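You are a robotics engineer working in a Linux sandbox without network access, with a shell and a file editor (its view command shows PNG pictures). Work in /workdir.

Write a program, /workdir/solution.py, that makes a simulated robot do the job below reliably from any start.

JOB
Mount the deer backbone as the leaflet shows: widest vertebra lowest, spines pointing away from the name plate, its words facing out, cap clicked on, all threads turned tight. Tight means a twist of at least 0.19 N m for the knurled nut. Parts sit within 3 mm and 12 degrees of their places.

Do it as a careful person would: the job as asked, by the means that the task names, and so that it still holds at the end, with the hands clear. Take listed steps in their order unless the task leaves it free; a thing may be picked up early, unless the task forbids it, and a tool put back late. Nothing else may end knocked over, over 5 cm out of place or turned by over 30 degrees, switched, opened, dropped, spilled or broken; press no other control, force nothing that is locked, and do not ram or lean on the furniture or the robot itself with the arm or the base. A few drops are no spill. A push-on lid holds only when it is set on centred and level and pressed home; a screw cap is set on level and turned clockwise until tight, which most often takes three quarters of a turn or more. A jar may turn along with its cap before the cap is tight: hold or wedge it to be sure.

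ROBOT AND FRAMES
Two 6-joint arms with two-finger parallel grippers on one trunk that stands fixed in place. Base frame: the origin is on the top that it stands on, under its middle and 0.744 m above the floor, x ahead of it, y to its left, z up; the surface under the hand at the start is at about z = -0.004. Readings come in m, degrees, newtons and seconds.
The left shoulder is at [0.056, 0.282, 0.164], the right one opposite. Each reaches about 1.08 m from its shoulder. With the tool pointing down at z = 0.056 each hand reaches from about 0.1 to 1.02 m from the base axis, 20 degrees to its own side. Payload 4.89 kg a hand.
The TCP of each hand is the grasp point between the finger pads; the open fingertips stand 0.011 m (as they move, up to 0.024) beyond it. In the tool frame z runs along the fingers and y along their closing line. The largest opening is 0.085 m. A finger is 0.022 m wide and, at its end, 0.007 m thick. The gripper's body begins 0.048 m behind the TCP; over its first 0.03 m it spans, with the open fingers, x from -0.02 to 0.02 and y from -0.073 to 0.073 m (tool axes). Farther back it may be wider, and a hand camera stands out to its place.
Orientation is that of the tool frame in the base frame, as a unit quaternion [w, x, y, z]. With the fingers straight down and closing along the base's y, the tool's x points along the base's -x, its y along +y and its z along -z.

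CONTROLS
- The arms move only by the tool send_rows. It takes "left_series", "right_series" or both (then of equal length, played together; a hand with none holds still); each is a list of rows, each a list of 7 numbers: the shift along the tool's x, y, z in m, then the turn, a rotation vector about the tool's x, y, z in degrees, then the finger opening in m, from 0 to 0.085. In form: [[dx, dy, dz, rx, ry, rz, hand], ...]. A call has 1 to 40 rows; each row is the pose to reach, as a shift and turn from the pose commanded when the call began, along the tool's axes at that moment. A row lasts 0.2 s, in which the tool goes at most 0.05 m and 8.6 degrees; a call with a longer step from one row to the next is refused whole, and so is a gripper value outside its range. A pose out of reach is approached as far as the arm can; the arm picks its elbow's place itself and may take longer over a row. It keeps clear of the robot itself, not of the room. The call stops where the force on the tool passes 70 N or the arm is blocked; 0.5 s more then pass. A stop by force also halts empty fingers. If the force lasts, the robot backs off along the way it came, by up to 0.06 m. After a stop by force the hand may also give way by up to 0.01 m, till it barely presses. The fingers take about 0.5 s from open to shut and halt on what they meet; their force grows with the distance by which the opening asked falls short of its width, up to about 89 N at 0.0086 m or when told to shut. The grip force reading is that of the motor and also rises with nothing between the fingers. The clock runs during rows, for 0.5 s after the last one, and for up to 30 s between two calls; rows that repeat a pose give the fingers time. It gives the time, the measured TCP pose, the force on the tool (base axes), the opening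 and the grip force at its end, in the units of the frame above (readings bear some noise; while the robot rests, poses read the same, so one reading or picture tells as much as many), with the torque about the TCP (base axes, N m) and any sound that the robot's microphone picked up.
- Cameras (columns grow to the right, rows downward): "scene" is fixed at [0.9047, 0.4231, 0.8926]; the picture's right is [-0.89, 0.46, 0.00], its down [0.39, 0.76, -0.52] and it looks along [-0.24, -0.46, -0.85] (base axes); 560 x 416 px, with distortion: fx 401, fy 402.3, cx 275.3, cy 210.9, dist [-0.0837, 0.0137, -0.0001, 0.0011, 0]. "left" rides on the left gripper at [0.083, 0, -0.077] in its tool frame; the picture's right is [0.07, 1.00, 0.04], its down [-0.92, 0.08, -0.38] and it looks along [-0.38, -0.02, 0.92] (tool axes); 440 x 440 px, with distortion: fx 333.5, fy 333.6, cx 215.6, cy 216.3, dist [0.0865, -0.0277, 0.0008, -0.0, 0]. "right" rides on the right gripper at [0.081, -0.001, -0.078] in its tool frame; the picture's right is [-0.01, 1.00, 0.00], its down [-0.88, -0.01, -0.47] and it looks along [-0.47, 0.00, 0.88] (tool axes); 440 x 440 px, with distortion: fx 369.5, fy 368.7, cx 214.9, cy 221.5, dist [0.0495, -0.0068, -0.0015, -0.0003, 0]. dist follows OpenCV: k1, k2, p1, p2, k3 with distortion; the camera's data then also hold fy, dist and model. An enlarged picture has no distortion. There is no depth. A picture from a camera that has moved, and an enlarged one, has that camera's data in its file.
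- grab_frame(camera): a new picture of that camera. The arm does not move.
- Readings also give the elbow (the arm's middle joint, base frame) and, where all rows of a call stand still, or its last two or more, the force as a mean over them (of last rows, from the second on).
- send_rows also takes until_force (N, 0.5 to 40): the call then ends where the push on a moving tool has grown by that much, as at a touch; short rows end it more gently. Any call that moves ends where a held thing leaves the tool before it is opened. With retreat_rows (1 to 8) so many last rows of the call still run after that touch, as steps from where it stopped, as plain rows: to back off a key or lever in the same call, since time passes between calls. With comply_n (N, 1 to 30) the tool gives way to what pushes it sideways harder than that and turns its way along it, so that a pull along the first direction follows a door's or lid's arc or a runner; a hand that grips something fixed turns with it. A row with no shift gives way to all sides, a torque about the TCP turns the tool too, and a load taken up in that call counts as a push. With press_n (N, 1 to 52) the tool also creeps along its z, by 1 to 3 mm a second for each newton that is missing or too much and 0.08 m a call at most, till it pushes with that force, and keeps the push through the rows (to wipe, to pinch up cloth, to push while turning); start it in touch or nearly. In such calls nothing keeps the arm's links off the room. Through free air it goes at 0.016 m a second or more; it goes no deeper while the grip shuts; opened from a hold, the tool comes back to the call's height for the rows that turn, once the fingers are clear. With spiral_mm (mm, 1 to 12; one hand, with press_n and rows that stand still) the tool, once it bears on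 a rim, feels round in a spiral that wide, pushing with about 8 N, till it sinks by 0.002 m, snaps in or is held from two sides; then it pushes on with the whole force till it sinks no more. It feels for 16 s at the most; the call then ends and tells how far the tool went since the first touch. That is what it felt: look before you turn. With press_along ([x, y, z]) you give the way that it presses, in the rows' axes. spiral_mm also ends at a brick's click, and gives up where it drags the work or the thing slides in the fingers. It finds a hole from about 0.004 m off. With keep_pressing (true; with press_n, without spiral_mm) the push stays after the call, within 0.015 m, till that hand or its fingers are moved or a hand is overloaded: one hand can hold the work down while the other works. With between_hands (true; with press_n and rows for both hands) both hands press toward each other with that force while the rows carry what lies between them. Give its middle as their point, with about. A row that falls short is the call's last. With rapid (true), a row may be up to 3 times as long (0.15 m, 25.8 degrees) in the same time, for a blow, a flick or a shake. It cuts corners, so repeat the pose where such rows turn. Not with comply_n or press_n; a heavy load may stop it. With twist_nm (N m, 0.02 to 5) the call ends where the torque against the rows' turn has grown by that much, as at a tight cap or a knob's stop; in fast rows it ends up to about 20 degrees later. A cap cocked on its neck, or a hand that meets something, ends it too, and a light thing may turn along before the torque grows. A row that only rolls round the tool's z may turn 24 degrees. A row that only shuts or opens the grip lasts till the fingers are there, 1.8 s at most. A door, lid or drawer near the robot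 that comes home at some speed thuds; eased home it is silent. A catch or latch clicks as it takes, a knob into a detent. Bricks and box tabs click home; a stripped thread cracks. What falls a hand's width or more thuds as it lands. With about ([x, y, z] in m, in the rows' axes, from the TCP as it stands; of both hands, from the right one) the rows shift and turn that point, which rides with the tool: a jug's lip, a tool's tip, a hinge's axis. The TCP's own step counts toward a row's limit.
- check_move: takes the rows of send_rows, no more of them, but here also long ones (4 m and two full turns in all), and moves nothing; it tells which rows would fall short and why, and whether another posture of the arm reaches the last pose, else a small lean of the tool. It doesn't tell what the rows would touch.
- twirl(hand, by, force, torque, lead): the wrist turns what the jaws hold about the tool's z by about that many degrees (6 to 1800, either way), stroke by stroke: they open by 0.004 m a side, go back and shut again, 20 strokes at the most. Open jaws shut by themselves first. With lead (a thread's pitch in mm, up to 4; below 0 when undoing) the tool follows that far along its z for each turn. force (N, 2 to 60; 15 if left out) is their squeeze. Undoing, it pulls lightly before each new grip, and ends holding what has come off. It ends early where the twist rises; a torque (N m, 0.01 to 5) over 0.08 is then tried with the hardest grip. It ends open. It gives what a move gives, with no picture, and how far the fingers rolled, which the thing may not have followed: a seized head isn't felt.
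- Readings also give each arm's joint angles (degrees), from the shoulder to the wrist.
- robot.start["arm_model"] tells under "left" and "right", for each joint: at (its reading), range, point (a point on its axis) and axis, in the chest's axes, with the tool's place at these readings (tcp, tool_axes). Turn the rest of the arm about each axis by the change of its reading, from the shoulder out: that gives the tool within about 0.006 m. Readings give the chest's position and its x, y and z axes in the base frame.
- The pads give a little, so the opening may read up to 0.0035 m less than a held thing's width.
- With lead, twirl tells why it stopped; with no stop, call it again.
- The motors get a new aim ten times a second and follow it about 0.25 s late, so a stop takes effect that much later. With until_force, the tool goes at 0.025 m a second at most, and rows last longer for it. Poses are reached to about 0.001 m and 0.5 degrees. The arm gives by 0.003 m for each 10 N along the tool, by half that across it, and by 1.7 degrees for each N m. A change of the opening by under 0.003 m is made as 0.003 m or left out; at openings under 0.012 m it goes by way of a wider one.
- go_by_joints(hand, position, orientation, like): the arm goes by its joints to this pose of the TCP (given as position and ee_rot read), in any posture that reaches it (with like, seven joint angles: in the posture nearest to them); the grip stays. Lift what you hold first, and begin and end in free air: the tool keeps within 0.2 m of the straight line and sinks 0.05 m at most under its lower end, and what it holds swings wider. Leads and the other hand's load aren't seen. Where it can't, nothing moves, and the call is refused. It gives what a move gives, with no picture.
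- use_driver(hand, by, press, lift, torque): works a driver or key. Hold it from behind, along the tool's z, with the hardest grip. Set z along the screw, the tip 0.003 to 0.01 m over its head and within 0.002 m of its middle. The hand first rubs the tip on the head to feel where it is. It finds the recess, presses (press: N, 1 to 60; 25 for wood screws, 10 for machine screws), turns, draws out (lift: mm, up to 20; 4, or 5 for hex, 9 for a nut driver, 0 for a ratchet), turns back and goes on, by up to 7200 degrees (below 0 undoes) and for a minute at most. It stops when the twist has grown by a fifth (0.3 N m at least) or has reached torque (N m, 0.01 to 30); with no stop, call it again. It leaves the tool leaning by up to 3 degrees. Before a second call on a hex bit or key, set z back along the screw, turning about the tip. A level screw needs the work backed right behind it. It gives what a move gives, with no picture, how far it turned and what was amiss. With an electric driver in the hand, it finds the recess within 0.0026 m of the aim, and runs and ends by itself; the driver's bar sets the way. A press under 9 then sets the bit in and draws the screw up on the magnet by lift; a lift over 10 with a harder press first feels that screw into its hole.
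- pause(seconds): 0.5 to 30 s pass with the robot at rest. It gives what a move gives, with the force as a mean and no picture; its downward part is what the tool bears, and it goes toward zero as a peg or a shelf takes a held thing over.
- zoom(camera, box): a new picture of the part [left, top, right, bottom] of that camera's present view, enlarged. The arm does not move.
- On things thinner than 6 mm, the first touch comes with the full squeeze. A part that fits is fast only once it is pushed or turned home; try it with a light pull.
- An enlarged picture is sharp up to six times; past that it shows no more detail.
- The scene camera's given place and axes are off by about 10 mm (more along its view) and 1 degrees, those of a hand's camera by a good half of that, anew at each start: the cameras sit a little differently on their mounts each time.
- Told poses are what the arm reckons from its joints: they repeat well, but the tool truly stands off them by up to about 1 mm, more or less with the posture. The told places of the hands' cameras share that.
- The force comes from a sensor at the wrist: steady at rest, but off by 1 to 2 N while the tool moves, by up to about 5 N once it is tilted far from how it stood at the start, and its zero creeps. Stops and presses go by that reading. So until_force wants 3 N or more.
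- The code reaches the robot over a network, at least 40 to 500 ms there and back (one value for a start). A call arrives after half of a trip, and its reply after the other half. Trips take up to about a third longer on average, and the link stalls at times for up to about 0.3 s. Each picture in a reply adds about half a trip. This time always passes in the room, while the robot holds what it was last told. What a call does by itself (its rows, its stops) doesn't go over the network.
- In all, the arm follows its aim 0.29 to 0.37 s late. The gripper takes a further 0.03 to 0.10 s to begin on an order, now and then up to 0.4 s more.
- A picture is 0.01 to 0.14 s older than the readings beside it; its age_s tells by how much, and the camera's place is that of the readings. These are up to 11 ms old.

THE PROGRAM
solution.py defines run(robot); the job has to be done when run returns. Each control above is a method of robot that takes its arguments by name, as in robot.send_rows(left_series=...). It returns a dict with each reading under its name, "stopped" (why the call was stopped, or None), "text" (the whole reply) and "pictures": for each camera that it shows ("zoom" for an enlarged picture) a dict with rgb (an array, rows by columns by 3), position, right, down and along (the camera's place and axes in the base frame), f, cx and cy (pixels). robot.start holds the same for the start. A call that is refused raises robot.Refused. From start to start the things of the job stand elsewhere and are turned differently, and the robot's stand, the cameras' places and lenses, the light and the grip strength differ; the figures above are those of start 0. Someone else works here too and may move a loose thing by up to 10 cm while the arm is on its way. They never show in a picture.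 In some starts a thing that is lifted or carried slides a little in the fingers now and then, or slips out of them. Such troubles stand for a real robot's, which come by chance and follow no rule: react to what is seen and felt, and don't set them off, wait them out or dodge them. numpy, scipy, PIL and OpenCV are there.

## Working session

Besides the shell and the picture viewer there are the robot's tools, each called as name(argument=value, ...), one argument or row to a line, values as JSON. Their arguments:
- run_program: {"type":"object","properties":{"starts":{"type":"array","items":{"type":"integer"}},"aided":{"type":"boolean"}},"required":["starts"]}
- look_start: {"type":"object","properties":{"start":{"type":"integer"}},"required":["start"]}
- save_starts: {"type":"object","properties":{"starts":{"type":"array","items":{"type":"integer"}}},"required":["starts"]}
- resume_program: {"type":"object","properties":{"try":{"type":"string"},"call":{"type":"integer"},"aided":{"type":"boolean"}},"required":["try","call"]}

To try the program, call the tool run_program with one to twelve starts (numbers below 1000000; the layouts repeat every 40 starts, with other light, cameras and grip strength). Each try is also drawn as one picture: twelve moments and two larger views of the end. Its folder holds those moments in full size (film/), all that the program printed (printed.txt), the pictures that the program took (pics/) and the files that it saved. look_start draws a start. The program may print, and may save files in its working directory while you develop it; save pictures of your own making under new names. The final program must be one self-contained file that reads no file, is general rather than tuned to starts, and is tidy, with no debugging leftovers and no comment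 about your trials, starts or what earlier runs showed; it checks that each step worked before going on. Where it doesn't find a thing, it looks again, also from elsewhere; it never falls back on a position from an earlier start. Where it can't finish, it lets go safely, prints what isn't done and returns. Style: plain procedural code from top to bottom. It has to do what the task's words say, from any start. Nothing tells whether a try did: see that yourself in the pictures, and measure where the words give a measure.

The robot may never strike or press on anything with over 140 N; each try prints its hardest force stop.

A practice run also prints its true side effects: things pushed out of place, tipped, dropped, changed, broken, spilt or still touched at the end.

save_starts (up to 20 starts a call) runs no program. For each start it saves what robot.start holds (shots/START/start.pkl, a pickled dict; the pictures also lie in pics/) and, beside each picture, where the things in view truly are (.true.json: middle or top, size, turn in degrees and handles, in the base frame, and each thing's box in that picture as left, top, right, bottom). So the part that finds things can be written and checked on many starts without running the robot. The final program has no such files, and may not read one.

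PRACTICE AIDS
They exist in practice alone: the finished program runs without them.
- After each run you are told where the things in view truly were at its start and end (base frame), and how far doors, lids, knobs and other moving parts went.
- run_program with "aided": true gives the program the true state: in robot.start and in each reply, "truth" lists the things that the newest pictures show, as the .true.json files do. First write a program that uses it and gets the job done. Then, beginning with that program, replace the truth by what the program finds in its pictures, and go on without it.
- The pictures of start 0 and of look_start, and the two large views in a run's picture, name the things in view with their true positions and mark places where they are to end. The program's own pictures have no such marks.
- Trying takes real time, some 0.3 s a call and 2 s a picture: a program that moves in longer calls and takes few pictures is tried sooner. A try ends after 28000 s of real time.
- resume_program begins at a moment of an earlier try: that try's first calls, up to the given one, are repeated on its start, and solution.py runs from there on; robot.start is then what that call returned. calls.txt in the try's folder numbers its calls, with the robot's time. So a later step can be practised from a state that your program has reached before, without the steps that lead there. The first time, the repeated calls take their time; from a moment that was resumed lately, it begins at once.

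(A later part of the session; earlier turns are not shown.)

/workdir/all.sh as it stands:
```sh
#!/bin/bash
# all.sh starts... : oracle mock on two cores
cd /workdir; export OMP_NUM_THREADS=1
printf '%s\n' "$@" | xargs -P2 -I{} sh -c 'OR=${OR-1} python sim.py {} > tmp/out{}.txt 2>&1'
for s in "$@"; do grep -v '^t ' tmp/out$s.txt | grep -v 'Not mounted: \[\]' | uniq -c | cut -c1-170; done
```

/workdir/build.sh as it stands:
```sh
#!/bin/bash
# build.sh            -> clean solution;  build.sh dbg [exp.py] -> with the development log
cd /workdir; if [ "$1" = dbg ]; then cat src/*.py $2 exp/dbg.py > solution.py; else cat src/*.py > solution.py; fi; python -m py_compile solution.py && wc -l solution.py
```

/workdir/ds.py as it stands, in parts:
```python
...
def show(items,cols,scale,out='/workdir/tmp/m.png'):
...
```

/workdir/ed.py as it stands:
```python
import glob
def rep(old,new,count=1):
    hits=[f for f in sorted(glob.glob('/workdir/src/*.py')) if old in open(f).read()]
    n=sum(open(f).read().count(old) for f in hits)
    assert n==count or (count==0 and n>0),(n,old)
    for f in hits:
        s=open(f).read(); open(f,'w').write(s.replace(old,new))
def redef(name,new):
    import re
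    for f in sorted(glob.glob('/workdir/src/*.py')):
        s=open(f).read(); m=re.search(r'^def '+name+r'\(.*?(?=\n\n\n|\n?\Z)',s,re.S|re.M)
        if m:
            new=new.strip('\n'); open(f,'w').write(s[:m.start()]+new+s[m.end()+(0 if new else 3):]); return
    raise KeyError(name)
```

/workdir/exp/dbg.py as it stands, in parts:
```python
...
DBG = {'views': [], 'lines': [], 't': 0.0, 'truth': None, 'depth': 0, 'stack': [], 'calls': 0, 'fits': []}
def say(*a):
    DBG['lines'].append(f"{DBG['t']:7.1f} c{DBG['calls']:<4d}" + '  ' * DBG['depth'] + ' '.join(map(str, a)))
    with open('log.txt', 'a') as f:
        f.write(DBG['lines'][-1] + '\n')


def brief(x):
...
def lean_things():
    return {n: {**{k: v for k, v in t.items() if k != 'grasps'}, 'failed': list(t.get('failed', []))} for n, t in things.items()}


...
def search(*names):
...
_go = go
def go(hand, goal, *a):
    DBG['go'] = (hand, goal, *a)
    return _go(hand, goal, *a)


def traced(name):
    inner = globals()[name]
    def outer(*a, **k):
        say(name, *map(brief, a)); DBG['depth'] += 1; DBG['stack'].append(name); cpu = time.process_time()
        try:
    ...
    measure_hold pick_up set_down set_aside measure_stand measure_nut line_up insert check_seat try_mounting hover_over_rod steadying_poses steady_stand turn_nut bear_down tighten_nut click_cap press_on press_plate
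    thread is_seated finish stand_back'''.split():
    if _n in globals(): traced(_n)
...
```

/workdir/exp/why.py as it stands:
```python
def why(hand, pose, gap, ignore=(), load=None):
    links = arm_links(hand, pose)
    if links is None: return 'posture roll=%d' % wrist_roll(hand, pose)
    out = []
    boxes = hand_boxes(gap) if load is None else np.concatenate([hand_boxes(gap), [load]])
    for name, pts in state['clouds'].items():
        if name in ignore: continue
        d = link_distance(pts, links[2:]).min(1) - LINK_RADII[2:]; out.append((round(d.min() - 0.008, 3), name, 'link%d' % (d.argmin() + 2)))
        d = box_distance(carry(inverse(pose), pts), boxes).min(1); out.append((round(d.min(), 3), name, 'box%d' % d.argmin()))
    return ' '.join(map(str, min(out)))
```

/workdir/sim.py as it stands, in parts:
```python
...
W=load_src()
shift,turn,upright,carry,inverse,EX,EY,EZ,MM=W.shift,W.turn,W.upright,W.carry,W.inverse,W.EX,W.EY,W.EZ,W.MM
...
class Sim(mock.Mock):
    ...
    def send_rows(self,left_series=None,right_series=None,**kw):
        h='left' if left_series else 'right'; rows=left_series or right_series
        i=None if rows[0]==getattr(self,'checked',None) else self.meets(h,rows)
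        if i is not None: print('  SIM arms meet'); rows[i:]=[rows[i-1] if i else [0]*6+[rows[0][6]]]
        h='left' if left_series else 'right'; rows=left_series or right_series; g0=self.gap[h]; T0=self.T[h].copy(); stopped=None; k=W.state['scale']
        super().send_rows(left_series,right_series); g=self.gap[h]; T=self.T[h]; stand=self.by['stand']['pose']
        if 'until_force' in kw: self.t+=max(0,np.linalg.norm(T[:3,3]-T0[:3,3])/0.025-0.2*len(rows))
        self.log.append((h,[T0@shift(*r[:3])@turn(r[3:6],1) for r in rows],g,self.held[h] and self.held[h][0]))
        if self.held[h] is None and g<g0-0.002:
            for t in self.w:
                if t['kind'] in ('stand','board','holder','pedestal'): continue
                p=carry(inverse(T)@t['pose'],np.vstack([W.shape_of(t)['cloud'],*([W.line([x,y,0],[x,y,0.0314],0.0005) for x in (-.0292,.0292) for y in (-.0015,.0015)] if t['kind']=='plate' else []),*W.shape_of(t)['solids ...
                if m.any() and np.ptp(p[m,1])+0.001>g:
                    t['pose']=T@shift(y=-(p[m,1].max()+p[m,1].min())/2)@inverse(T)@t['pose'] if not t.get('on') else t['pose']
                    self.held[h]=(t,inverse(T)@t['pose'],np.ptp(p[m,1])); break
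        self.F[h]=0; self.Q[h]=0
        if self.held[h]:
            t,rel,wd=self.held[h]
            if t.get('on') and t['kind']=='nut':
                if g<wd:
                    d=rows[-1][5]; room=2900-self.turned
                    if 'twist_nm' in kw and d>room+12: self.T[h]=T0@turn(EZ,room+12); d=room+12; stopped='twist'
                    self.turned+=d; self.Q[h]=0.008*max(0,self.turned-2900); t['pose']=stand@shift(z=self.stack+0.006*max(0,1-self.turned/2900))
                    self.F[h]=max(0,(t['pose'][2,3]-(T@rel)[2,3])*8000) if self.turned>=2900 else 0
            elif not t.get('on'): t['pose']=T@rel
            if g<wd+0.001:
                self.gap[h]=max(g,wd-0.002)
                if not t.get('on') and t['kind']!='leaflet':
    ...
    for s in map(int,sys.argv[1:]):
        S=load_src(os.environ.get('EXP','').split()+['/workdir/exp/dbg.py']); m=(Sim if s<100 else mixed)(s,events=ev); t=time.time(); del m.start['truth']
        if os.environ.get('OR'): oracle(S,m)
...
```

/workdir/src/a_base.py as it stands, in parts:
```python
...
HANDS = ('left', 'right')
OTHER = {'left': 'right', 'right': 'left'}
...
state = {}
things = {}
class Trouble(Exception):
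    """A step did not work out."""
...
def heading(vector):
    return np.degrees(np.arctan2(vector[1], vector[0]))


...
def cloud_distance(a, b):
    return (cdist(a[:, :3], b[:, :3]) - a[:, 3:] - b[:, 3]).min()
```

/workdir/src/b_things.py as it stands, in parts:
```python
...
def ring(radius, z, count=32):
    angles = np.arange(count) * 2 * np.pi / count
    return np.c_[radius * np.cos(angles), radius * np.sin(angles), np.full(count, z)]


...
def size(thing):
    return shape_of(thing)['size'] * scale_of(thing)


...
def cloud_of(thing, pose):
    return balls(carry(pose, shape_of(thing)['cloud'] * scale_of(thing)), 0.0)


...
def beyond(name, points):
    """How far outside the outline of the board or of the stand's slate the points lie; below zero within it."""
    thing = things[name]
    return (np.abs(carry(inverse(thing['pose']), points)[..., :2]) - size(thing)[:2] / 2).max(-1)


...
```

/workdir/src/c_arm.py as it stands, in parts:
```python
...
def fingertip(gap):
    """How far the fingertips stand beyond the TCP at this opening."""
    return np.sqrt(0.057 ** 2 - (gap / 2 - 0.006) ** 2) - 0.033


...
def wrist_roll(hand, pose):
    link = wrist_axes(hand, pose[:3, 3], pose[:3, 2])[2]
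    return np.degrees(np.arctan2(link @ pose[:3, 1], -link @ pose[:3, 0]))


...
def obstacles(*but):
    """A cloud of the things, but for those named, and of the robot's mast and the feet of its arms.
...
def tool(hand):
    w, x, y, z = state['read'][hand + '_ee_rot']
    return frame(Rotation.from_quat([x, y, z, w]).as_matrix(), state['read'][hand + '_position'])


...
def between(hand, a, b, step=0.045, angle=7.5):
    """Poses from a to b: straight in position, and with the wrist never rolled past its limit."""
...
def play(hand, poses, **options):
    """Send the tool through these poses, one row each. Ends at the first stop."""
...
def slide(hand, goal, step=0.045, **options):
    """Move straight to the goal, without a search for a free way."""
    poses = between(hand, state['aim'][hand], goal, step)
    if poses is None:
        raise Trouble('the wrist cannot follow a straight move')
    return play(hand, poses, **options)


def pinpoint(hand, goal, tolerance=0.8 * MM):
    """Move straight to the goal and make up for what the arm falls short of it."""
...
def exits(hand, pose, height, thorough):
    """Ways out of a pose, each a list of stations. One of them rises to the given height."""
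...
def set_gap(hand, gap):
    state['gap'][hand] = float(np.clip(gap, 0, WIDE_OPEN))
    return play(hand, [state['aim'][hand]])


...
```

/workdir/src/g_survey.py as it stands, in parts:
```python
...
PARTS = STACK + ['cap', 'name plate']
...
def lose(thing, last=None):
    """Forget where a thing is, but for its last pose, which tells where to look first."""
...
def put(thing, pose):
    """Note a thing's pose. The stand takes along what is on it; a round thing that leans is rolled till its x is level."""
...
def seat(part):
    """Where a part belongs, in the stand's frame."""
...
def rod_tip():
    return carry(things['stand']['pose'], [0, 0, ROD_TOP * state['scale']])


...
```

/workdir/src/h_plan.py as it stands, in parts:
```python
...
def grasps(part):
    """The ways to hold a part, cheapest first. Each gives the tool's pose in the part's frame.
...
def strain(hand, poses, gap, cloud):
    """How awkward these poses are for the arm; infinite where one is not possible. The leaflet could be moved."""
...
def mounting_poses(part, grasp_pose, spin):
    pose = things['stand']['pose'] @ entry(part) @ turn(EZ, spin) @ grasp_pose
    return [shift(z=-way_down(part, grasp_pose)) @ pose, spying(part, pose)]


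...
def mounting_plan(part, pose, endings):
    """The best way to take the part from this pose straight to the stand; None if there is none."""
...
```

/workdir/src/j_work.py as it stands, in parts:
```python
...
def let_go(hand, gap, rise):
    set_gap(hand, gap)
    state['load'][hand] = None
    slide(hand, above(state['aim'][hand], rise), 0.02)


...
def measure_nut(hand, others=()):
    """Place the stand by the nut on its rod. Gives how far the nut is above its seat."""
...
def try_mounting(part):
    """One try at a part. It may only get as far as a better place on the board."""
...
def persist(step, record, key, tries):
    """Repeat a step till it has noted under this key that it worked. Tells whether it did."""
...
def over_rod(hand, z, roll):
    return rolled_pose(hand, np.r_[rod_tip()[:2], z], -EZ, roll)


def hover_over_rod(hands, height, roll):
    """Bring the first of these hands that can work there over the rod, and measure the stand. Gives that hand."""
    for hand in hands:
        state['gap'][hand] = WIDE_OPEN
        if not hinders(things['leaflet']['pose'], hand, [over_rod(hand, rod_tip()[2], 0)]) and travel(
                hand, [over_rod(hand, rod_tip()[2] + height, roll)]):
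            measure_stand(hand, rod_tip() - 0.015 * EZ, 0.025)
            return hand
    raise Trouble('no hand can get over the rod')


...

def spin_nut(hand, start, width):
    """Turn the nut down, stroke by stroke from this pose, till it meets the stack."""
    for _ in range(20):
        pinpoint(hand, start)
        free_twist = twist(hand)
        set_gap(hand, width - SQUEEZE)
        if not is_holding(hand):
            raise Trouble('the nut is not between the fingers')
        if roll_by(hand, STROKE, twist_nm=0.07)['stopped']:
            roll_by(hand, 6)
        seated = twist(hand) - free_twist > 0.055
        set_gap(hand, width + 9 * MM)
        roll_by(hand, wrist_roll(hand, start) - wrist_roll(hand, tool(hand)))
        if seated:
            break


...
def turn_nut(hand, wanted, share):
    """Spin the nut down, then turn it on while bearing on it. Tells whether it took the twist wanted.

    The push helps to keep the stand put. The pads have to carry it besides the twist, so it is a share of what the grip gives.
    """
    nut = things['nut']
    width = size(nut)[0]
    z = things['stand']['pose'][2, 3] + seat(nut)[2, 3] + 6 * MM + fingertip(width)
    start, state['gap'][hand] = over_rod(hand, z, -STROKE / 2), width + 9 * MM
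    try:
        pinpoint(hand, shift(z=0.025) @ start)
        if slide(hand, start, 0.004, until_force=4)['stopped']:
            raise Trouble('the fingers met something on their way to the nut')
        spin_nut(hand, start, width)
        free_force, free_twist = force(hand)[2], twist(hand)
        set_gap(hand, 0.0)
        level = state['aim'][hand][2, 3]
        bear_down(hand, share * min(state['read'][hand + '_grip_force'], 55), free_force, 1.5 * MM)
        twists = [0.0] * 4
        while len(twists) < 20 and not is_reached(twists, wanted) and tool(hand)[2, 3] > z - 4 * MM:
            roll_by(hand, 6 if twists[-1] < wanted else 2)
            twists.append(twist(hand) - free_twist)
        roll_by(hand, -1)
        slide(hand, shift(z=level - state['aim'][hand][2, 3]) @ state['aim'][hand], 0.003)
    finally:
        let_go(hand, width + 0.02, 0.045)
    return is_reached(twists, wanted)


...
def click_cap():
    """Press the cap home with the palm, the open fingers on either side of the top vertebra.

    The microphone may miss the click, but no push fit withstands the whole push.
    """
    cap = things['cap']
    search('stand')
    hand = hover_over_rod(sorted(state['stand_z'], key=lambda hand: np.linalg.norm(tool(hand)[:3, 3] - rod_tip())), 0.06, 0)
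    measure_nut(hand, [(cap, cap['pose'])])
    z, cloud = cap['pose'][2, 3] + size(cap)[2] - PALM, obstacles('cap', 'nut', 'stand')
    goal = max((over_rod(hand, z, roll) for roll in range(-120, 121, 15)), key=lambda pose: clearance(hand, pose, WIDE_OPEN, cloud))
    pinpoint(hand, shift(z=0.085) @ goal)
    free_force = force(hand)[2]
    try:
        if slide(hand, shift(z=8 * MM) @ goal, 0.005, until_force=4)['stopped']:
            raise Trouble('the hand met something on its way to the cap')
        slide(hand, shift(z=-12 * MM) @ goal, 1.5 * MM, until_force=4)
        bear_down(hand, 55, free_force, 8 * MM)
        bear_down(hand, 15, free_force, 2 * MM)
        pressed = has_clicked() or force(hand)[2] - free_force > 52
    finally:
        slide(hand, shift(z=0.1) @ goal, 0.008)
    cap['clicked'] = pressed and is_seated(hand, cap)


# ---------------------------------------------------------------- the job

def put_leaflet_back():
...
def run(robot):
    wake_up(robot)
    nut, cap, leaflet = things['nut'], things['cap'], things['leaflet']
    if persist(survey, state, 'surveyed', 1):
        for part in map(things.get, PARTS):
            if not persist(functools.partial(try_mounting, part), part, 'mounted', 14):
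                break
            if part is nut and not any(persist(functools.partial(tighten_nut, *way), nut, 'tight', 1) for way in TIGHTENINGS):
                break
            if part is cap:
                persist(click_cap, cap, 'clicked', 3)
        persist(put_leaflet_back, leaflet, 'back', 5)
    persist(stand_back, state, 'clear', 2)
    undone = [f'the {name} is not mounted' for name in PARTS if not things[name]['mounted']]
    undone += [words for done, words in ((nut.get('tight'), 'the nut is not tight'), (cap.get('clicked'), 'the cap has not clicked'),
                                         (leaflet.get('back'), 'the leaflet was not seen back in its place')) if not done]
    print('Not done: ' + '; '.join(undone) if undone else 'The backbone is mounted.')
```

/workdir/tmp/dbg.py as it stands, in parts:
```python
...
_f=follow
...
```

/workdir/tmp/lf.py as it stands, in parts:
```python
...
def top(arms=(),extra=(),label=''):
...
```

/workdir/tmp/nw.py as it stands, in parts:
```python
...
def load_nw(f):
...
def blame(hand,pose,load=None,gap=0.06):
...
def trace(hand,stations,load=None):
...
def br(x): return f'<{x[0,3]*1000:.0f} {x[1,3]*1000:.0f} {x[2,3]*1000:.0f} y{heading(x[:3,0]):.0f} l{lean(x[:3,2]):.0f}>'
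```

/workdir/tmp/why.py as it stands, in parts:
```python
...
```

View /workdir/tmp/m.png

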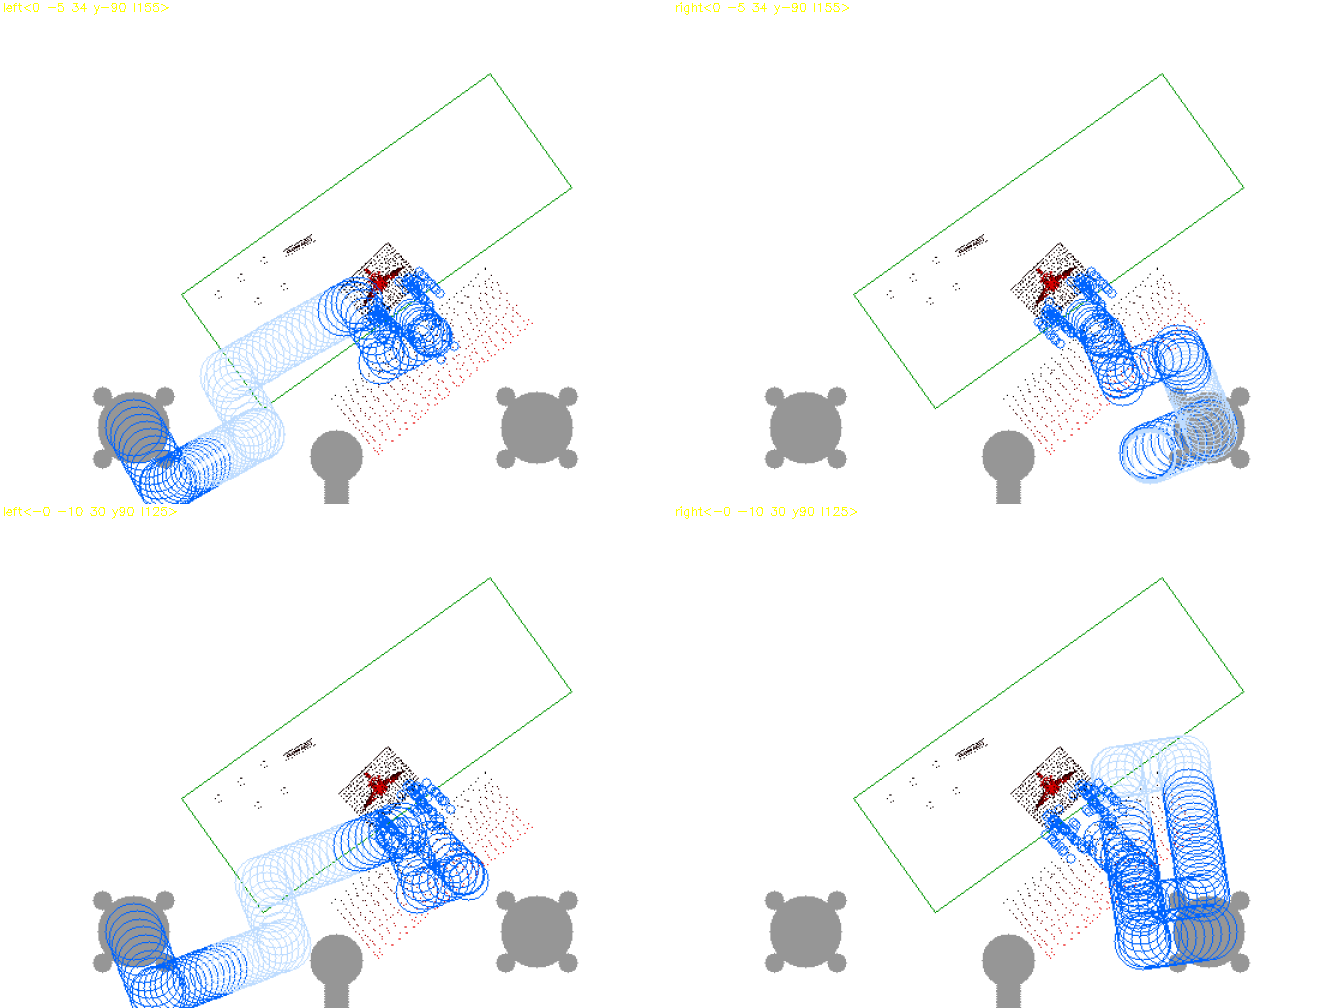

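```bash
cd /workdir && sed -n 40,226p src/g_survey.py; sed -n 250,262p src/g_survey.py; grep -n -A32 "^def recognise" src/f_find.py
```

```text
def note(found, doubt=0.0):
    """Give the places of what was recognised to the things that fit, unless something else is known to be there."""
    news, found = False, [entry for entry in found if entry[0] > RECOGNISED[entry[1]['kind']] + doubt]
    for _, model, pose in sorted(found, key=lambda entry: 0.15 * (entry[1]['kind'] in ROUND) - entry[0]):
        kind, point = model['kind'], centre(model, pose)
        there = {other['kind'] for other in placed('leaflet') if not other['mounted']
                 and cloud_distance(cloud_of(other, other['pose'])[:, [0, 1, 3, 3]], balls([point * [1, 1, 0]], 0)) < 0.009}
        fitting = [thing for thing in things.values() if thing['kind'] == kind and not thing['mounted']
                   and (thing['rank'] == model['rank'] if kind == 'bone' else thing['pose'] is None)]
        if fitting and there <= {'stand', 'pedestal', {'plate': 'holder', 'holder': 'plate'}.get(kind)}:
            put(fitting[0], pose)
            news = True
            if kind == 'disc' and 'pedestal' not in there:
                add_thing(f'pedestal {len(things)}')['pose'] = upright(pose[:3, 3])
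    return news


def put(thing, pose):
    """Note a thing's pose. The stand takes along what is on it; a round thing that leans is rolled till its x is level."""
    if thing['kind'] == 'stand':
        for part, place in riders(pose):
            part['pose'] = place
    elif thing['kind'] in ROUND and 1 < lean(pose[:3, 2]) < 179:
        level = unit(cross(EZ, pose[:3, 2]))
        pose = frame(np.column_stack([level, cross(pose[:3, 2], level), pose[:3, 2]]), pose[:3, 3])
    thing['pose'] = pose


def riders(stand_pose):
    """The mounted parts, with their poses."""
    return [(part, stand_pose @ seat(part)) for part in things.values() if part['mounted']]


def seat(part):
    """Where a part belongs, in the stand's frame."""
    if part['kind'] == 'plate':
        return shift(0, SLOT_Y * state['scale'], SLOT_FLOOR * state['scale'])
    if part['kind'] == 'cap':
        return shift(z=(ROD_TOP - CAP_LOOSE) * state['scale'])
    return shift(z=COLLAR_TOP * state['scale'] + sum(size(things[name])[2] for name in STACK[:STACK.index(part['name'])]))


def rod_tip():
    return carry(things['stand']['pose'], [0, 0, ROD_TOP * state['scale']])


def joints(hand):
    return state['read'][hand + '_joint angles']


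def unfold_wrist(hand):
    """An arm may start with its wrist folded back. Raise it, and turn it by its joints to the posture of arm_links."""
    rise = max(0, 0.4 - tool(hand)[2, 3])
    play(hand, [shift(z=z) @ state['aim'][hand] for z in np.linspace(0, rise, 8)])
    for swing, height in itertools.product((-joints(hand)[0], 0, 25), (0.4, 0.5, 0.3)):
        place = waiting_pose(hand, swing, height)
        try:
            call('go_by_joints', hand=hand, position=place[:3, 3].tolist(), like=[-swing, -15, 0, 70, 55, 90, 0],
                 orientation=np.roll(Rotation.from_matrix(place[:3, :3]).as_quat(), 1).tolist())
        except Trouble as trouble:
            print('Trying again:', trouble)
        state['aim'][hand] = tool(hand)
        if joints(hand)[5] > 0:
            return
    raise Trouble(f'the {hand} wrist stays folded back')


def overview():
    """Find the board and the leaflet from high above, with the upper arms drawn back."""
    views = []
    for swerve in (15, -15, 45):
        for hand in sorted(HANDS, key=lambda hand: joints(hand)[5] < 0):
            if joints(hand)[5] < 0:
                unfold_wrist(hand)
            place = waiting_pose(hand, -joints(hand)[0], 0.4)[:3, 3] + 0.07 * EX
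            slide(hand, hand_down(place, SIDE[hand] * (90 - swerve)))
            views.append(take(hand))
        things['board']['pose'] = find_board(views)
        if things['board']['pose'] is not None:
            things['leaflet']['pose'] = find_leaflet(views)
        if things['leaflet']['pose'] is not None:
            return views
    raise Trouble('the board and the leaflet were not both found')


def misses_near(point):
    """How often a close look near this point has not shown what was expected."""
    return sum(np.linalg.norm(point - miss) < 0.05 for miss in state['misses'])


def scan(view, point, wanted):
    """Enlarge what strikes the eye in this view near the point, and note what it turns out to be.

    Where a closer look has not borne out an earlier find, it takes a clearer match.
    """
    stand, bearers = things['stand'], [{'plate': 'holder', 'disc': 'pedestal'}.get(thing['kind']) for thing in wanted]
    tried, fruitless = [], 0
    while fruitless < 6 and any(thing['pose'] is None for thing in wanted):
        pixels = spots(view, unexplained(view, [thing['name'] for thing in placed() if thing['kind'] in bearers]))
        fresh = [spot for spot in on_level(view, pixels, state['board_z'] + 0.015)
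                 if np.linalg.norm(spot - point) < 0.3 and all(np.linalg.norm(spot - other) > 0.012 for other in tried)]
        if not fresh:
            break
        kinds, radius, spot = ['bone', 'disc', 'nut', 'cap', 'plate', 'holder'], 0.075, fresh[0]
        if stand['pose'] is None:
            kinds, radius, spot = ['stand'], 0.11, max(fresh[:30], key=lambda spot: matches(
                stand, resting_poses(stand, view, project(view, spot)), view, 0.03, 2 * MM)[0][0])
        close = take(view['hand'], spot, radius)
        fruitless += not note(recognise(kinds, close, project(close, spot)), min(0.04 * misses_near(spot), 0.12))
        tried.append(spot)


def lookouts(wanted):
    """Where to look for these things: point, distance, slants and azimuths of the camera.

    The name plate stands on its edge, so it is known only from the side of its words.
    """
    board, plate, holder = things['board']['pose'], things['name plate'], things['holder']
    thirds = sorted((carry(board, [x, 0, 0]) for x in (0, -0.28, 0.28)), key=lambda point: -point[1])
    lasts = [np.r_[thing['last'][:2, 3], state['board_z']] for thing in wanted if 'last' in thing]
    swerves = np.arange(-30, 31, 15)
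    if wanted[-1] is plate and 'last' in plate:
        yield lasts[-1], 0.42, (28, 20), heading(-plate['last'][:3, 1]) + 1.5 * swerves
    for point in lasts + (thirds[1:2] if things['stand']['pose'] is None else []) + thirds:
        yield point, 0.48, (0, 15, 30), range(0, 360, 20)
    for side in (-90, 90):
        if plate['pose'] is None and holder['pose'] is not None:
            yield centre(holder), 0.42, (28, 20), heading(holder['pose'][:3, 0]) + side + 1.5 * swerves
    for point, azimuth in itertools.product(lasts + thirds, (180, 90, 270, 0)):
        yield point, 0.42, (28, 18), azimuth + swerves


def search(*names):
    """Look for these things, from ever new places, till all are found. Gives the views."""
    wanted, views = [things[name] for name in names], []
    for point, *lookout in lookouts(wanted):
        if all(thing['pose'] is not None for thing in wanted):
            break
        for hand in sorted(HANDS, key=lambda hand: (state['load'][hand] is None, hand not in state['stand_z'])):
            if state['load'][hand] is None:
                state['gap'][hand] = WIDE_OPEN
            view = look(hand, point, None, *lookout, most_hidden=0.25) or look(hand, point, None, *lookout)
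            if view:
                views.append(view)
                scan(view, point, wanted)
                break
    missing = [thing['name'] for thing in wanted if thing['pose'] is None]
    if missing:
        raise Trouble('not found: ' + ', '.join(missing))
    return views


def calibrate(hand):
    """Look at the stand from all round. That tells where the hand's camera truly sits and, the first time, the scale."""
    stand, first = things['stand'], not state['stand_z']
    tip, foot, before = rod_tip(), stand['pose'][:3, 3] + 0.02 * EZ, (state['correction'][hand], state['scale'])

    def adjust(views, reach):
        pose, support = fit(stand, stand['pose'], views, (0.01, 0.01, 0.01, 0, 0, 2), reach, riders(stand['pose']), [hand], 0.02 * first)
        put(stand, pose)
        return np.median(support)

    state['gap'][hand] = WIDE_OPEN
    wide, close, support = [], [], 0.0
    for roll, tilts in ((-125, (0, -18, 18)), (-35, (-20, 20, 0)), (55, (0, 18, -18)), (145, (20, -20, 0))):
        azimuth = heading(rolled_pose(hand, tip + 0.05 * EZ, -EZ, roll)[:3, 0])
        if travel(hand, [viewpoint(hand, eye_at(tip, 0.16, 21 - 0.6 * tilt, azimuth + swerve), azimuth + swerve, tilt)
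                         for tilt in tilts for swerve in (0, -20, 20, -40, 40)], 0.015):
            wide += [take(hand), take(hand, foot, 0.09)]
            close.append(take(hand, tip - 0.015 * EZ, 0.03))
    if len(close) >= 3:
        adjust(wide, 0.02)
        adjust(wide, 0.004)
        for azimuth in (60, 180, 300):
            close += filter(None, [look(hand, foot, 0.1, 0.3, (35, 25), range(azimuth - 45, azimuth + 46, 15))])
        adjust(wide + close, 0.006)
        support = adjust(wide + close, 0.0)
    if support < SEEN:
        state['correction'][hand], state['scale'] = before
        lose(stand)
        raise Trouble('the stand could not be measured')
    state['stand_z'][hand] = stand['pose'][2, 3]
    if first:
        state['board_z'] = things['board']['pose'][2, 3] = stand['pose'][2, 3]



def refit_board(views):
    """Measure the board anew, in views of a calibrated camera."""
    board, views = things['board'], [green_patch(view) for view in views]
    fits = {reach: fit(board, board['pose'], views, (reach, reach, 0, 0, 0, min(100 * reach, 2)), reach) for reach in (0.004, 0.015, 0.05)}
    pose, support = fits[max(fits, key=lambda reach: fits[reach][1].mean() - reach)]
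    if support.max() > 0.4:
        board['pose'] = pose


234:def recognise(kinds, view, pixel):
235-    """What the view may show near this pixel. For each guess: how well it is seen, its kind and rank, its pose."""
236-    found, missing = [], [thing['rank'] for thing in things.values() if thing['kind'] == 'bone' and thing['pose'] is None]
237-    for kind in kinds:
238-        model = {'kind': kind, 'rank': missing[0] if len(missing) == 1 else 3}
239-        reach = min(0.04, max(size(model)) / 2 + 0.009)
240-        score, pose = best_fit(model, resting_poses(model, view, pixel), view, reach, 8 if kind in ('plate', 'cap') else 3)
241-        found.append((score, model, pose))
242-        if kind == 'bone' and score > 0.2:
243-            top = pose @ shift(z=size(model)[2])
244-            leans = [np.eye(4)] + [turn(axis, 9) for axis in ring(1, 0, 8)]
245-            for rank in range(6):
246-                bone = {'kind': kind, 'rank': rank}
247-                score, pose = best_fit(bone, [top @ tipped @ shift(z=-size(bone)[2]) for tipped in leans], view, 0.004, 2)
248-                found.append((score, bone, pose))
249-    return found
250-
251-
```

```bash
cd /workdir && cat > tmp/e1.py <<'E'
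from ed import *
rep('''# ---------------------------------------------------------------- the job
''','''# ---------------------------------------------------------------- the plate's slot, which may face something tall

def slot_strain(plate):
    """How awkward it is, at the least, to set the plate into the slot; infinite where no hand can."""
    cloud = obstacles(plate['name'], *plate['movable'])
    return min(grasp['cost'] + strain(hand, mounting_poses(plate, grasp['pose'], 0), grasp['gap'], cloud)
               for grasp in grasps(plate) if grasp['final'] and grasp['cost'] < 4 for hand in HANDS)


def better_stand(plate):
    """By which offset and how many degrees to move the stand so that a hand can get at its slot."""
    stand, start = things['stand'], things['stand']['pose']
    cloud, brink = obstacles('stand', *PARTS[:-1]), max(-0.05, beyond('board', start[:3, 3]))
    for offset in (np.zeros(3), *ring(0.04, 0, 8)):
        options = []
        for swing in range(-180, 181, 30):
            path = [shift(*share * offset) @ start @ turn(EZ, share * swing) for share in np.linspace(0, 1, 13)]
            rooms = [cloud_distance(cloud_of(stand, pose), cloud) for pose in path]
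            if beyond('board', path[-1][:3, 3]) <= brink and min(rooms) > min(8 * MM, rooms[0] - MM):
                put(stand, path[-1])
                direct = (mounting_plan(plate, plate['pose'], {}) or {'cost': np.inf})['cost']
                options.append((min(direct, slot_strain(plate) + 8) + abs(swing) / 200, swing))
                put(stand, start)
        if options and min(options)[0] < np.inf:
            return offset, min(options)[1]
    raise Trouble('no hand can get at the slot')


def move_stand(offset, swing):
    """Lift the stand a little by its tight nut, shift and turn it, and set it down again."""
    stand, nut, cap = things['stand'], things['nut'], things['cap']
    hand, lift = hover_over_rod(nearest_hands(), 0.06, swing / 2), shift(z=0.01)
    measure_nut(hand, [(cap, cap['pose'])])
    start, state['gap'][hand] = over_rod(hand, nut_level(), swing / 2), size(nut)[0] + 9 * MM
    held, end = inverse(start) @ stand['pose'], shift(*offset) @ start @ turn(EZ, -swing)
    try:
        reach_nut(hand, start, 0.045)
        set_gap(hand, 0.0)
        way = [state['aim'][hand], lift @ start, lift @ end, end]
        play(hand, [pose for a, b in itertools.pairwise(way) for pose in between(hand, a, b, 0.002, 6)])
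    finally:
        pose = tool(hand) @ held
        let_go(hand, size(nut)[0] + 0.02, 0.06)
        lose(stand, upright([*pose[:2, 3], state['board_z']], heading(pose[:3, 0])))


def try_plate(plate):
    """One try at the name plate. It may only get as far as turning the stand."""
    search('stand')
    search(plate['name'])
    if slot_strain(plate) < np.inf:
        try_mounting(plate)
    else:
        move_stand(*better_stand(plate))


# ---------------------------------------------------------------- the job
''')
rep('''            if not persist(functools.partial(try_mounting, part), part, 'mounted', 14):''',
'''            if not persist(functools.partial(try_plate if part['kind'] == 'plate' else try_mounting, part), part, 'mounted', 14):''')
rep('''def hover_over_rod(hands, height, roll):''','''def nearest_hands():
    return sorted(state['stand_z'], key=lambda hand: np.linalg.norm(tool(hand)[:3, 3] - rod_tip()))


def hover_over_rod(hands, height, roll):''')
rep('''hover_over_rod(sorted(state['stand_z'], key=lambda hand: np.linalg.norm(tool(hand)[:3, 3] - rod_tip())), 0.06, 0)''','''hover_over_rod(nearest_hands(), 0.06, 0)''')
rep('''def spin_nut(hand, start, width):''','''def nut_level():
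    """The height of the TCP while the fingers hold the nut on its seat."""
    nut = things['nut']
    return things['stand']['pose'][2, 3] + seat(nut)[2, 3] + 6 * MM + fingertip(size(nut)[0])


def reach_nut(hand, pose, height):
    pinpoint(hand, shift(z=height) @ pose)
    if slide(hand, pose, 0.004, until_force=4)['stopped']:
        raise Trouble('the fingers met something on their way to the nut')


def spin_nut(hand, start, width):''')
rep('''    nut = things['nut']
    width = size(nut)[0]
    z = things['stand']['pose'][2, 3] + seat(nut)[2, 3] + 6 * MM + fingertip(width)
    start, state''','''    width, z = size(things['nut'])[0], nut_level()
    start, state''')
rep('''        pinpoint(hand, shift(z=0.025) @ start)
        if slide(hand, start, 0.004, until_force=4)['stopped']:
            raise Trouble('the fingers met something on their way to the nut')
''','''        reach_nut(hand, start, 0.025)
''')
s=open('sim.py').read()
s=s.replace("""            if t.get('on') and t['kind']=='nut':
""","""            if t.get('on') and t['kind']=='nut' and self.by['cap']['on']:
                for o in self.w:
                    if g<wd and (o.get('on') or o['kind']=='stand'): o['pose']=T@inverse(T0)@o['pose']
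                if g>wd: print('  SIM stand turned to',round(W.heading(stand[:3,0])),stand[:3,3].round(4))
            elif t.get('on') and t['kind']=='nut':
""")
s=s.replace("""            for t in self.w:
                if t['kind'] in ('stand','board','holder','pedestal'): continue""","""            for t in self.w:
                if t['kind'] in ('stand','board','holder','pedestal') or t['kind']=='cap' and t['on']: continue""")
open('sim.py','w').write(s)
s=open('exp/dbg.py').read()
s=s.replace("thread is_seated finish","thread is_seated better_stand move_stand put_leaflet_back finish")
open('exp/dbg.py','w').write(s)
E
PYTHONPATH=. python tmp/e1.py; ./build.sh; sed -i 's/python sim.py {}/timeout 900 python sim.py {}/' all.sh; timeout 560 ./all.sh 38 2000 3000 3001; grep -B8 -A3 "met something" runs/040_start74/log.txt | cut -c1-200 | head -30
```

```text
2345 solution.py
  877.7 c453   pick_up left nut {pose=<-0.0 -0.0 26.3 y180.0 l180.0> width=0.0264 gap=0.0394 cost=0.0000 final=True} view177
  882.1 c454     . l 7  <624.5 317.3 87.4 y178.4 l179.6> g39.4/39.1 G 0.0 F [-0.5, -0.7, -0.3] Q 0.01    
  882.1 c455     fit nut [177, 179] <625.0 317.5 1.1 y-1.5 l0.0> -> <625.0 317.3 1.4 y-1.8 l0.7> [0.71 0.65]
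  882.1 c455     fit nut [177, 179] <625.0 317.3 1.4 y-1.8 l0.0> -> <624.9 317.3 1.5 y-2.8 l0.0> [0.71 0.66]
  882.1 c455     fit nut [177, 179] <624.9 317.3 14.5 y177.2 l180.0> -> <624.9 317.3 18.0 y175.2 l179.3> [0.44 0.26]
  882.1 c455     fit nut [177, 179] <624.9 317.3 18.0 y175.2 l180.0> -> <624.9 317.3 18.1 y175.0 l180.0> [0.45 0.25]
  884.3 c456     . l 4  <624.8 317.3 63.1 y177.6 l179.8> g39.4/39.1 G 0.0 F [-0.4, -0.8, -0.2] Q 0.01    
  886.9 c457     . l 8 {'until_force': 4} <625.1 317.3 36.3 y177.1 l179.9> g39.4/39.1 G 0.1 F [-0.4, -0.7, 0.8] Q 0.03  stopped in row 8 (left hand): the force on the tool changed by as much  
  886.9 c457     TROUBLE the fingers met something on their way to the nut
  887.9 c458   . l 1  <625.1 317.3 36.3 y177.1 l179.9> g39.4/39.1 G 0.0 F [-0.4, -0.9, 0.5] Q 0.03    
  889.4 c459   . l 3  <624.9 317.5 96.6 y177.1 l179.7> g39.4/39.1 G 0.0 F [-0.3, -1.0, -0.9] Q 0.0    
  889.4 c459   TROUBLE the fingers met something on their way to the nut
  889.4 c459 try_mounting nut
  889.4 c459   search stand
  889.4 c459     = search [] cpu 0.0
```

```bash
cd /workdir && pkill -f sim.py; for s in 38 2000 3000 3001; do cat tmp/out$s.txt; tail -2 tmp/s$s/log.txt | cut -c1-200; done; cat > slow.sh <<'E'
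#!/bin/bash
# slow.sh N: troubles and slow steps in a mock log
grep -v "^ *[0-9.]* c[0-9]* *\. \|fit " /workdir/tmp/s$1/log.txt | sed 's/grasp={[^}]*}//' | cut -c1-170 | awk '{ if ((/ cpu /&& $NF+0>'${2-12}') || /TROUBLE|move_leaflet <|move_stand|refuge None|CHECK/) print }' | head -${3-30}
E
chmod +x slow.sh
```

```text
  SIM leaflet at [0.06 4.82]
  SIM released bone from 0.0 up [-0. -0.  1.]
  SIM stand turned to -106 [ 0.4  -0.09  0.01]
  SIM leaflet at [0.   0.01]
The backbone is mounted.
t 984.5500000000003 calls 681 views 187 cpu 84
START 38 sim time 985 calls 385 ref 0 cpu 83.6 on 14 leaflet [0.   0.01]
  984.6 c681   . l 13  <359.9 286.0 664.2 y180.0 l180.0> g85.0/85.0 G 60 F [0, 0, 0] Q 0    
  984.6 c681   = stand_back None cpu 0.4
  910.7 c662 put_leaflet_back
  910.7 c662   measure_leaflet
  MIX 12 16 9 stand [399. -52.] -72
  SIM released bone from 0.0 up [-0.  0.  1.]
  SIM released bone from -0.0 up [0. 0. 1.]
The backbone is mounted.
t 915.6500000000002 calls 674 views 190 cpu 71
START 3000 sim time 916 calls 355 ref 34 cpu 71.3 on 14 leaflet [0. 0.]
  915.7 c674   . r 12  <296.5 -191.4 664.1 y-160.0 l179.9> g69.7/69.7 G 60 F [0, 0, 0] Q 0    
  915.7 c674   = stand_back None cpu 0.3
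  MIX 33 35 14 stand [422. -60.] -101
  SIM released bone from 0.0 up [-0. -0.  1.]
  SIM released bone from 0.0 up [-0. -0.  1.]
  SIM released bone from 0.0 up [0. 0. 1.]
  SIM arms meet
Trouble: the arm fell short of its goal
  SIM released plate from 0.0 up [-0. -0.  1.]
The backbone is mounted.
t 962.0499999999998 calls 673 views 199 cpu 133
START 3001 sim time 962 calls 375 ref 1 cpu 133.7 on 14 leaflet [0. 0.]
  962.0 c673   . r 8  <359.7 -285.8 384.1 y180.0 l180.0> g72.5/72.5 G 60 F [0, 0, 0] Q 0    
  962.0 c673   = stand_back None cpu 0.5
```

```bash
cd /workdir && ./slow.sh 2000; echo; ./slow.sh 3001; grep -B8 -m1 "TROUBLE the arm fell" tmp/s3001/log.txt | cut -c1-170; ./slow.sh 3000 | head -8; (nohup ./all.sh $(seq 3002 3013) $(seq 2001 2012) > tmp/batch1.txt 2>&1 &)
```

```text
   64.0 c67    move_leaflet <326.1 -156.5 -4.0 y120.7 l0.0>
  350.7 c287     = leaflet_refuge None cpu 2.5
  523.4 c420   move_leaflet <292.2 -177.7 -4.0 y120.7 l0.0>

  132.9 c118     = leaflet_refuge None cpu 15.8
  132.9 c118   = try_mounting None cpu 16.0
  235.1 c187     = leaflet_refuge None cpu 11.0
  406.6 c307     = leaflet_refuge None cpu 6.4
  625.6 c474     TROUBLE the arm fell short of its goal
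  625.6 c474   TROUBLE the arm fell short of its goal
  644.7 c487     CHECK would fall short
  912.3 c632   = try_mounting None cpu 20.0
  616.6 c468     . r 23  <422.4 -59.9 304.9 y13.6 l180.0> g85.0/85.0 G 60 F [0, 0, 0] Q 0    
  616.6 c468     measure_stand right [0.4225, -0.0599, 0.2449] 0.0250
  616.6 c470       = measure_stand None cpu 0.0
  616.6 c470     = hover_over_rod right cpu 0.3
  616.6 c470   steady_stand left [<505.2 -53.3 47.2 y-165.0 l125.0> <453.6 17.2 47.2 y-120.0 l125.0> <347.3 -63.0 50.2 y180.0 l144.0> <448.4 10.7 50.2 y75.0 l144.0> ..]
  618.3 c471     . l 1  <177.2 113.0 664.2 y35.0 l180.0> g0.0/0.0 G 60 F [0, 0, 0] Q 0    
  623.5 c473     . l 22  <343.9 151.4 434.9 y-163.0 l180.0> g0.0/0.0 G 60 F [0, 0, 0] Q 0    
  625.6 c474     . l 7  <410.1 109.4 378.5 y-139.3 l155.9> g0.0/0.0 G 60 F [0, 0, 0] Q 0    
  625.6 c474     TROUBLE the arm fell short of its goal
   13.0 c15      CHECK would fall short
   13.0 c16      CHECK would fall short
   13.0 c17      CHECK would fall short
   13.0 c18      CHECK would fall short
   13.0 c19      CHECK would fall short
   13.0 c20      CHECK would fall short
   13.0 c21      CHECK would fall short
   13.0 c22      CHECK would fall short
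```

```bash
cd /workdir && python - <<'E'
s=open('exp/dbg.py').read()
s=s.replace("""    DBG['go'] = (hand, goal, *a)
    return _go(hand, goal, *a)
""","""    DBG['go'] = (hand, goal, *a)
    r = _go(hand, goal, *a)
    DBG['nogo'] = 0 if r else DBG.get('nogo', 0) + 1
    if DBG['nogo'] == 8:
        say('STUCK', hand, brief(goal))
        pickle.dump((DBG.get('go'), {k: v for k, v in state.items() if k not in ('robot', 'lens')}, lean_things()), open(f"noway{DBG['calls']}.pkl", 'wb'))
    return r
""")
open('exp/dbg.py','w').write(s)
E
sed -i 's/|CHECK/|STUCK/' slow.sh; cat tmp/t3.py; tail -22 tmp/s2000/log.txt | cut -c1-150; OMP_NUM_THREADS=1 OR=1 timeout 240 python sim.py 2000; ls tmp/s2000
```

```text
exec(open('/workdir/tmp/nw.py').read())
hand,goal,onward,cloud,*_=load_nw(sys.argv[1]); o=OTHER[hand]; ld=state['load'][hand]
print(hand,br(tool(hand)),'roll %.0f'%wrist_roll(hand,tool(hand)),'->',br(goal),'roll %.0f'%wrist_roll(hand,goal),blame(hand,goal,ld),'other',br(tool(o)))
print('places',[(round(r,3),br(p)) for r,p in waiting_places(o,[goal,*onward],cloud)])
for way in itertools.islice(free_ways(hand,goal,obstacles()),4):
    P=list(waiting_places(o,[tool(hand),*way[::-2],*onward],cloud)); print('way',len(way),[(br(p),any(free_ways(o,p,np.vstack([obstacles(),arm_cloud(hand,tool(hand))])))) for r,p in P])
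for e in exits(hand,goal,tool(hand)[2,3],True): print(' in',trace(hand,[goal]+e,ld))
for r,p in waiting_places(o,[goal,*onward],cloud): print(' other',trace(o,swept(o,tool(o),p)))
  900.2 c651       . l 4  <461.5 -103.2 87.3 y119.3 l125.0> g50.1/53.1 G 60 F [0, 0, 0] Q 0    
  900.2 c651       measure_hold left name plate <-22.2 0.0 25.5 y90.0 l125.0>
  900.2 c652         = measure_hold <-22.2 0.0 25.5 y90.0 l125.0> cpu 0.0
  900.2 c652       measure_stand left [0.455, -0.0918, 0.0325] 0.0500 [[name plate <457.5 -96.1 54.5 y29.4 l0.0>]]
  900.2 c654         = measure_stand None cpu 0.0
  900.2 c654       = line_up [<459.0 -99.0 65.3 y119.3 l125.0> <-22.2 0.0 25.5 y90.0 l125.0>] cpu 2.4
  900.2 c654     thread left name plate {pose=<-0.0 -8.2 32.8 y90.0 l125.0> width=0.0551 gap=0.0681 cost=3.4000 final=True} <-22.2 0.0 25.5 y90.0 l125
  902.4 c655       . l 1  <459.0 -98.9 77.3 y119.3 l125.0> g50.1/53.1 G 60 F [0, 0, 0] Q 0    
  903.5 c656       . l 2  <459.0 -98.9 67.8 y119.4 l125.1> g50.1/53.1 G 60 F [0, 0, 0] Q 0    
  906.5 c657       . l 11 {'until_force': 10} <459.0 -98.9 59.4 y119.3 l125.0> g50.1/53.1 G 60 F [0, 0, 0] Q 0    
  908.2 c658       . l 5 {'until_force': 6} <459.0 -99.0 58.1 y119.4 l125.1> g50.1/53.1 G 60 F [0, 0, 0] Q 0  touch  
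  908.2 c658       measure_hold left name plate <-22.2 0.0 25.5 y90.0 l125.0>
  908.2 c659         = measure_hold <-22.1 0.0 25.6 y90.0 l125.1> cpu 0.0
  909.6 c660       . l 1  <459.0 -99.0 58.1 y119.4 l125.1> g68.1/68.1 G 60 F [0, 0, 0] Q 0    
  909.6 c660       = thread True cpu 0.0
  910.7 c661     . l 2  <459.0 -99.0 85.3 y119.4 l125.1> g68.1/68.1 G 60 F [0, 0, 0] Q 0    
  910.7 c661     = insert None cpu 2.5
  910.7 c661   is_seated left name plate
  910.7 c662     = is_seated True cpu 0.0
  910.7 c662   = try_mounting None cpu 5.8
  910.7 c662 put_leaflet_back
  910.7 c662   measure_leaflet
log.txt
noway662.pkl
```

```bash
cd /workdir && cat tmp/nw.py; cat > tmp/t4.py <<'E'
exec(open('/workdir/tmp/nw.py').read())
exec('def top'+open('/workdir/tmp/lf.py').read().split('def top')[1])
hand,goal,onward,cloud,*_=load_nw(sys.argv[1]); o=OTHER[hand]; ld=state['load'][hand]
print(hand,br(tool(hand)),'roll %.0f'%wrist_roll(hand,tool(hand)),blame(hand,tool(hand),ld),'->',br(goal),'roll %.0f'%wrist_roll(hand,goal),blame(hand,goal,ld),'other',br(tool(o)))
for e in exits(hand,tool(hand),goal[2,3],True): print(' out',trace(hand,[tool(hand)]+e,ld))
show([top([(hand,tool(hand)),(o,tool(o))]),top([(hand,goal)])],2,1.2)
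E
python tmp/t4.py tmp/s2000/noway662.pkl | cut -c1-250
```

```text
exec(open('/workdir/tmp/why.py').read())
def load_nw(f):
    G,st,th=pickle.load(open(f,'rb')); state.update(st); things.clear(); things.update(th); return G
def blame(hand,pose,load=None,gap=0.06):
    if arm_links(hand,pose) is None: return 'REACH'
    o=OTHER[hand]; C={t['name']:cloud_of(t,t['pose']) for t in placed()}; C['other']=arm_cloud(o,tool(o)); C['fixed']=obstacles(*things)
    r,n=min((clearance(hand,pose,gap,c,load),n) for n,c in C.items()); return f'{n}:{r*1000:.0f}'
def trace(hand,stations,load=None):
    return ' '.join(k for k,_ in itertools.groupby(blame(hand,p,load) for a,b in itertools.pairwise(stations) for p in [a]+(between(hand,a,b,0.04,15) or [])))
def br(x): return f'<{x[0,3]*1000:.0f} {x[1,3]*1000:.0f} {x[2,3]*1000:.0f} y{heading(x[:3,0]):.0f} l{lean(x[:3,2]):.0f}>'
left <459 -99 85 y119 l125> roll 9 name plate:11 -> <342 -59 411 y91 l160> roll 49 cap:94 other <360 -286 664 y180 l180>
 out 
 out name plate:11 REACH
 out name plate:11 REACH
 out name plate:11 REACH
 out name plate:11 cap:12 cap:18 vertebra 5:20 vertebra 6:22 cap:33 cap:49 cap:76
 out name plate:11 cap:-4 cap:24 cap:55 cap:68 cap:72 cap:75 cap:79 cap:82
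 out name plate:11 REACH cap:26 cap:42 cap:55 cap:66 cap:74 cap:82
 out name plate:11 REACH
 out name plate:11 REACH cap:65 cap:76 cap:83
 out name plate:11 nut:5 nut:-4 vertebra 6:1 vertebra 6:12
 out name plate:11 nut:5 nut:-4 vertebra 6:1 vertebra 6:12 cap:27 cap:45 cap:77 cap:85 cap:83
 out name plate:11 nut:-4 vertebra 5:-4 vertebra 6:-4
 out name plate:11 nut:-4 vertebra 5:-4 vertebra 6:-4 vertebra 6:-2 cap:10 cap:27 cap:51 cap:78
 out name plate:11 cap:-4 nut:-8 cap:-48 cap:-4
 out name plate:11 cap:-4 nut:-8 cap:-48 cap:-4 cap:6 vertebra 6:18 nut:34 cap:48 cap:76
 out name plate:11 nut:-4 vertebra 6:-1 cork disc 5:-4 vertebra 6:-4
 out name plate:11 nut:-4 vertebra 6:-1 cork disc 5:-4 vertebra 6:-4 vertebra 6:-2 nut:13 cap:29 cap:53 cap:79
 out name plate:11 nut:6 vertebra 6:9 vertebra 6:23 vertebra 6:42
 out name plate:11 nut:6 vertebra 6:9 vertebra 6:23 vertebra 6:42 vertebra 6:57 nut:66 cap:77 other:50 other:22
 out name plate:11 nut:17 nut:12 nut:11 nut:18
 out name plate:11 nut:17 nut:12 nut:11 nut:18 cap:24 cap:43 cap:76 cap:84 cap:82
```

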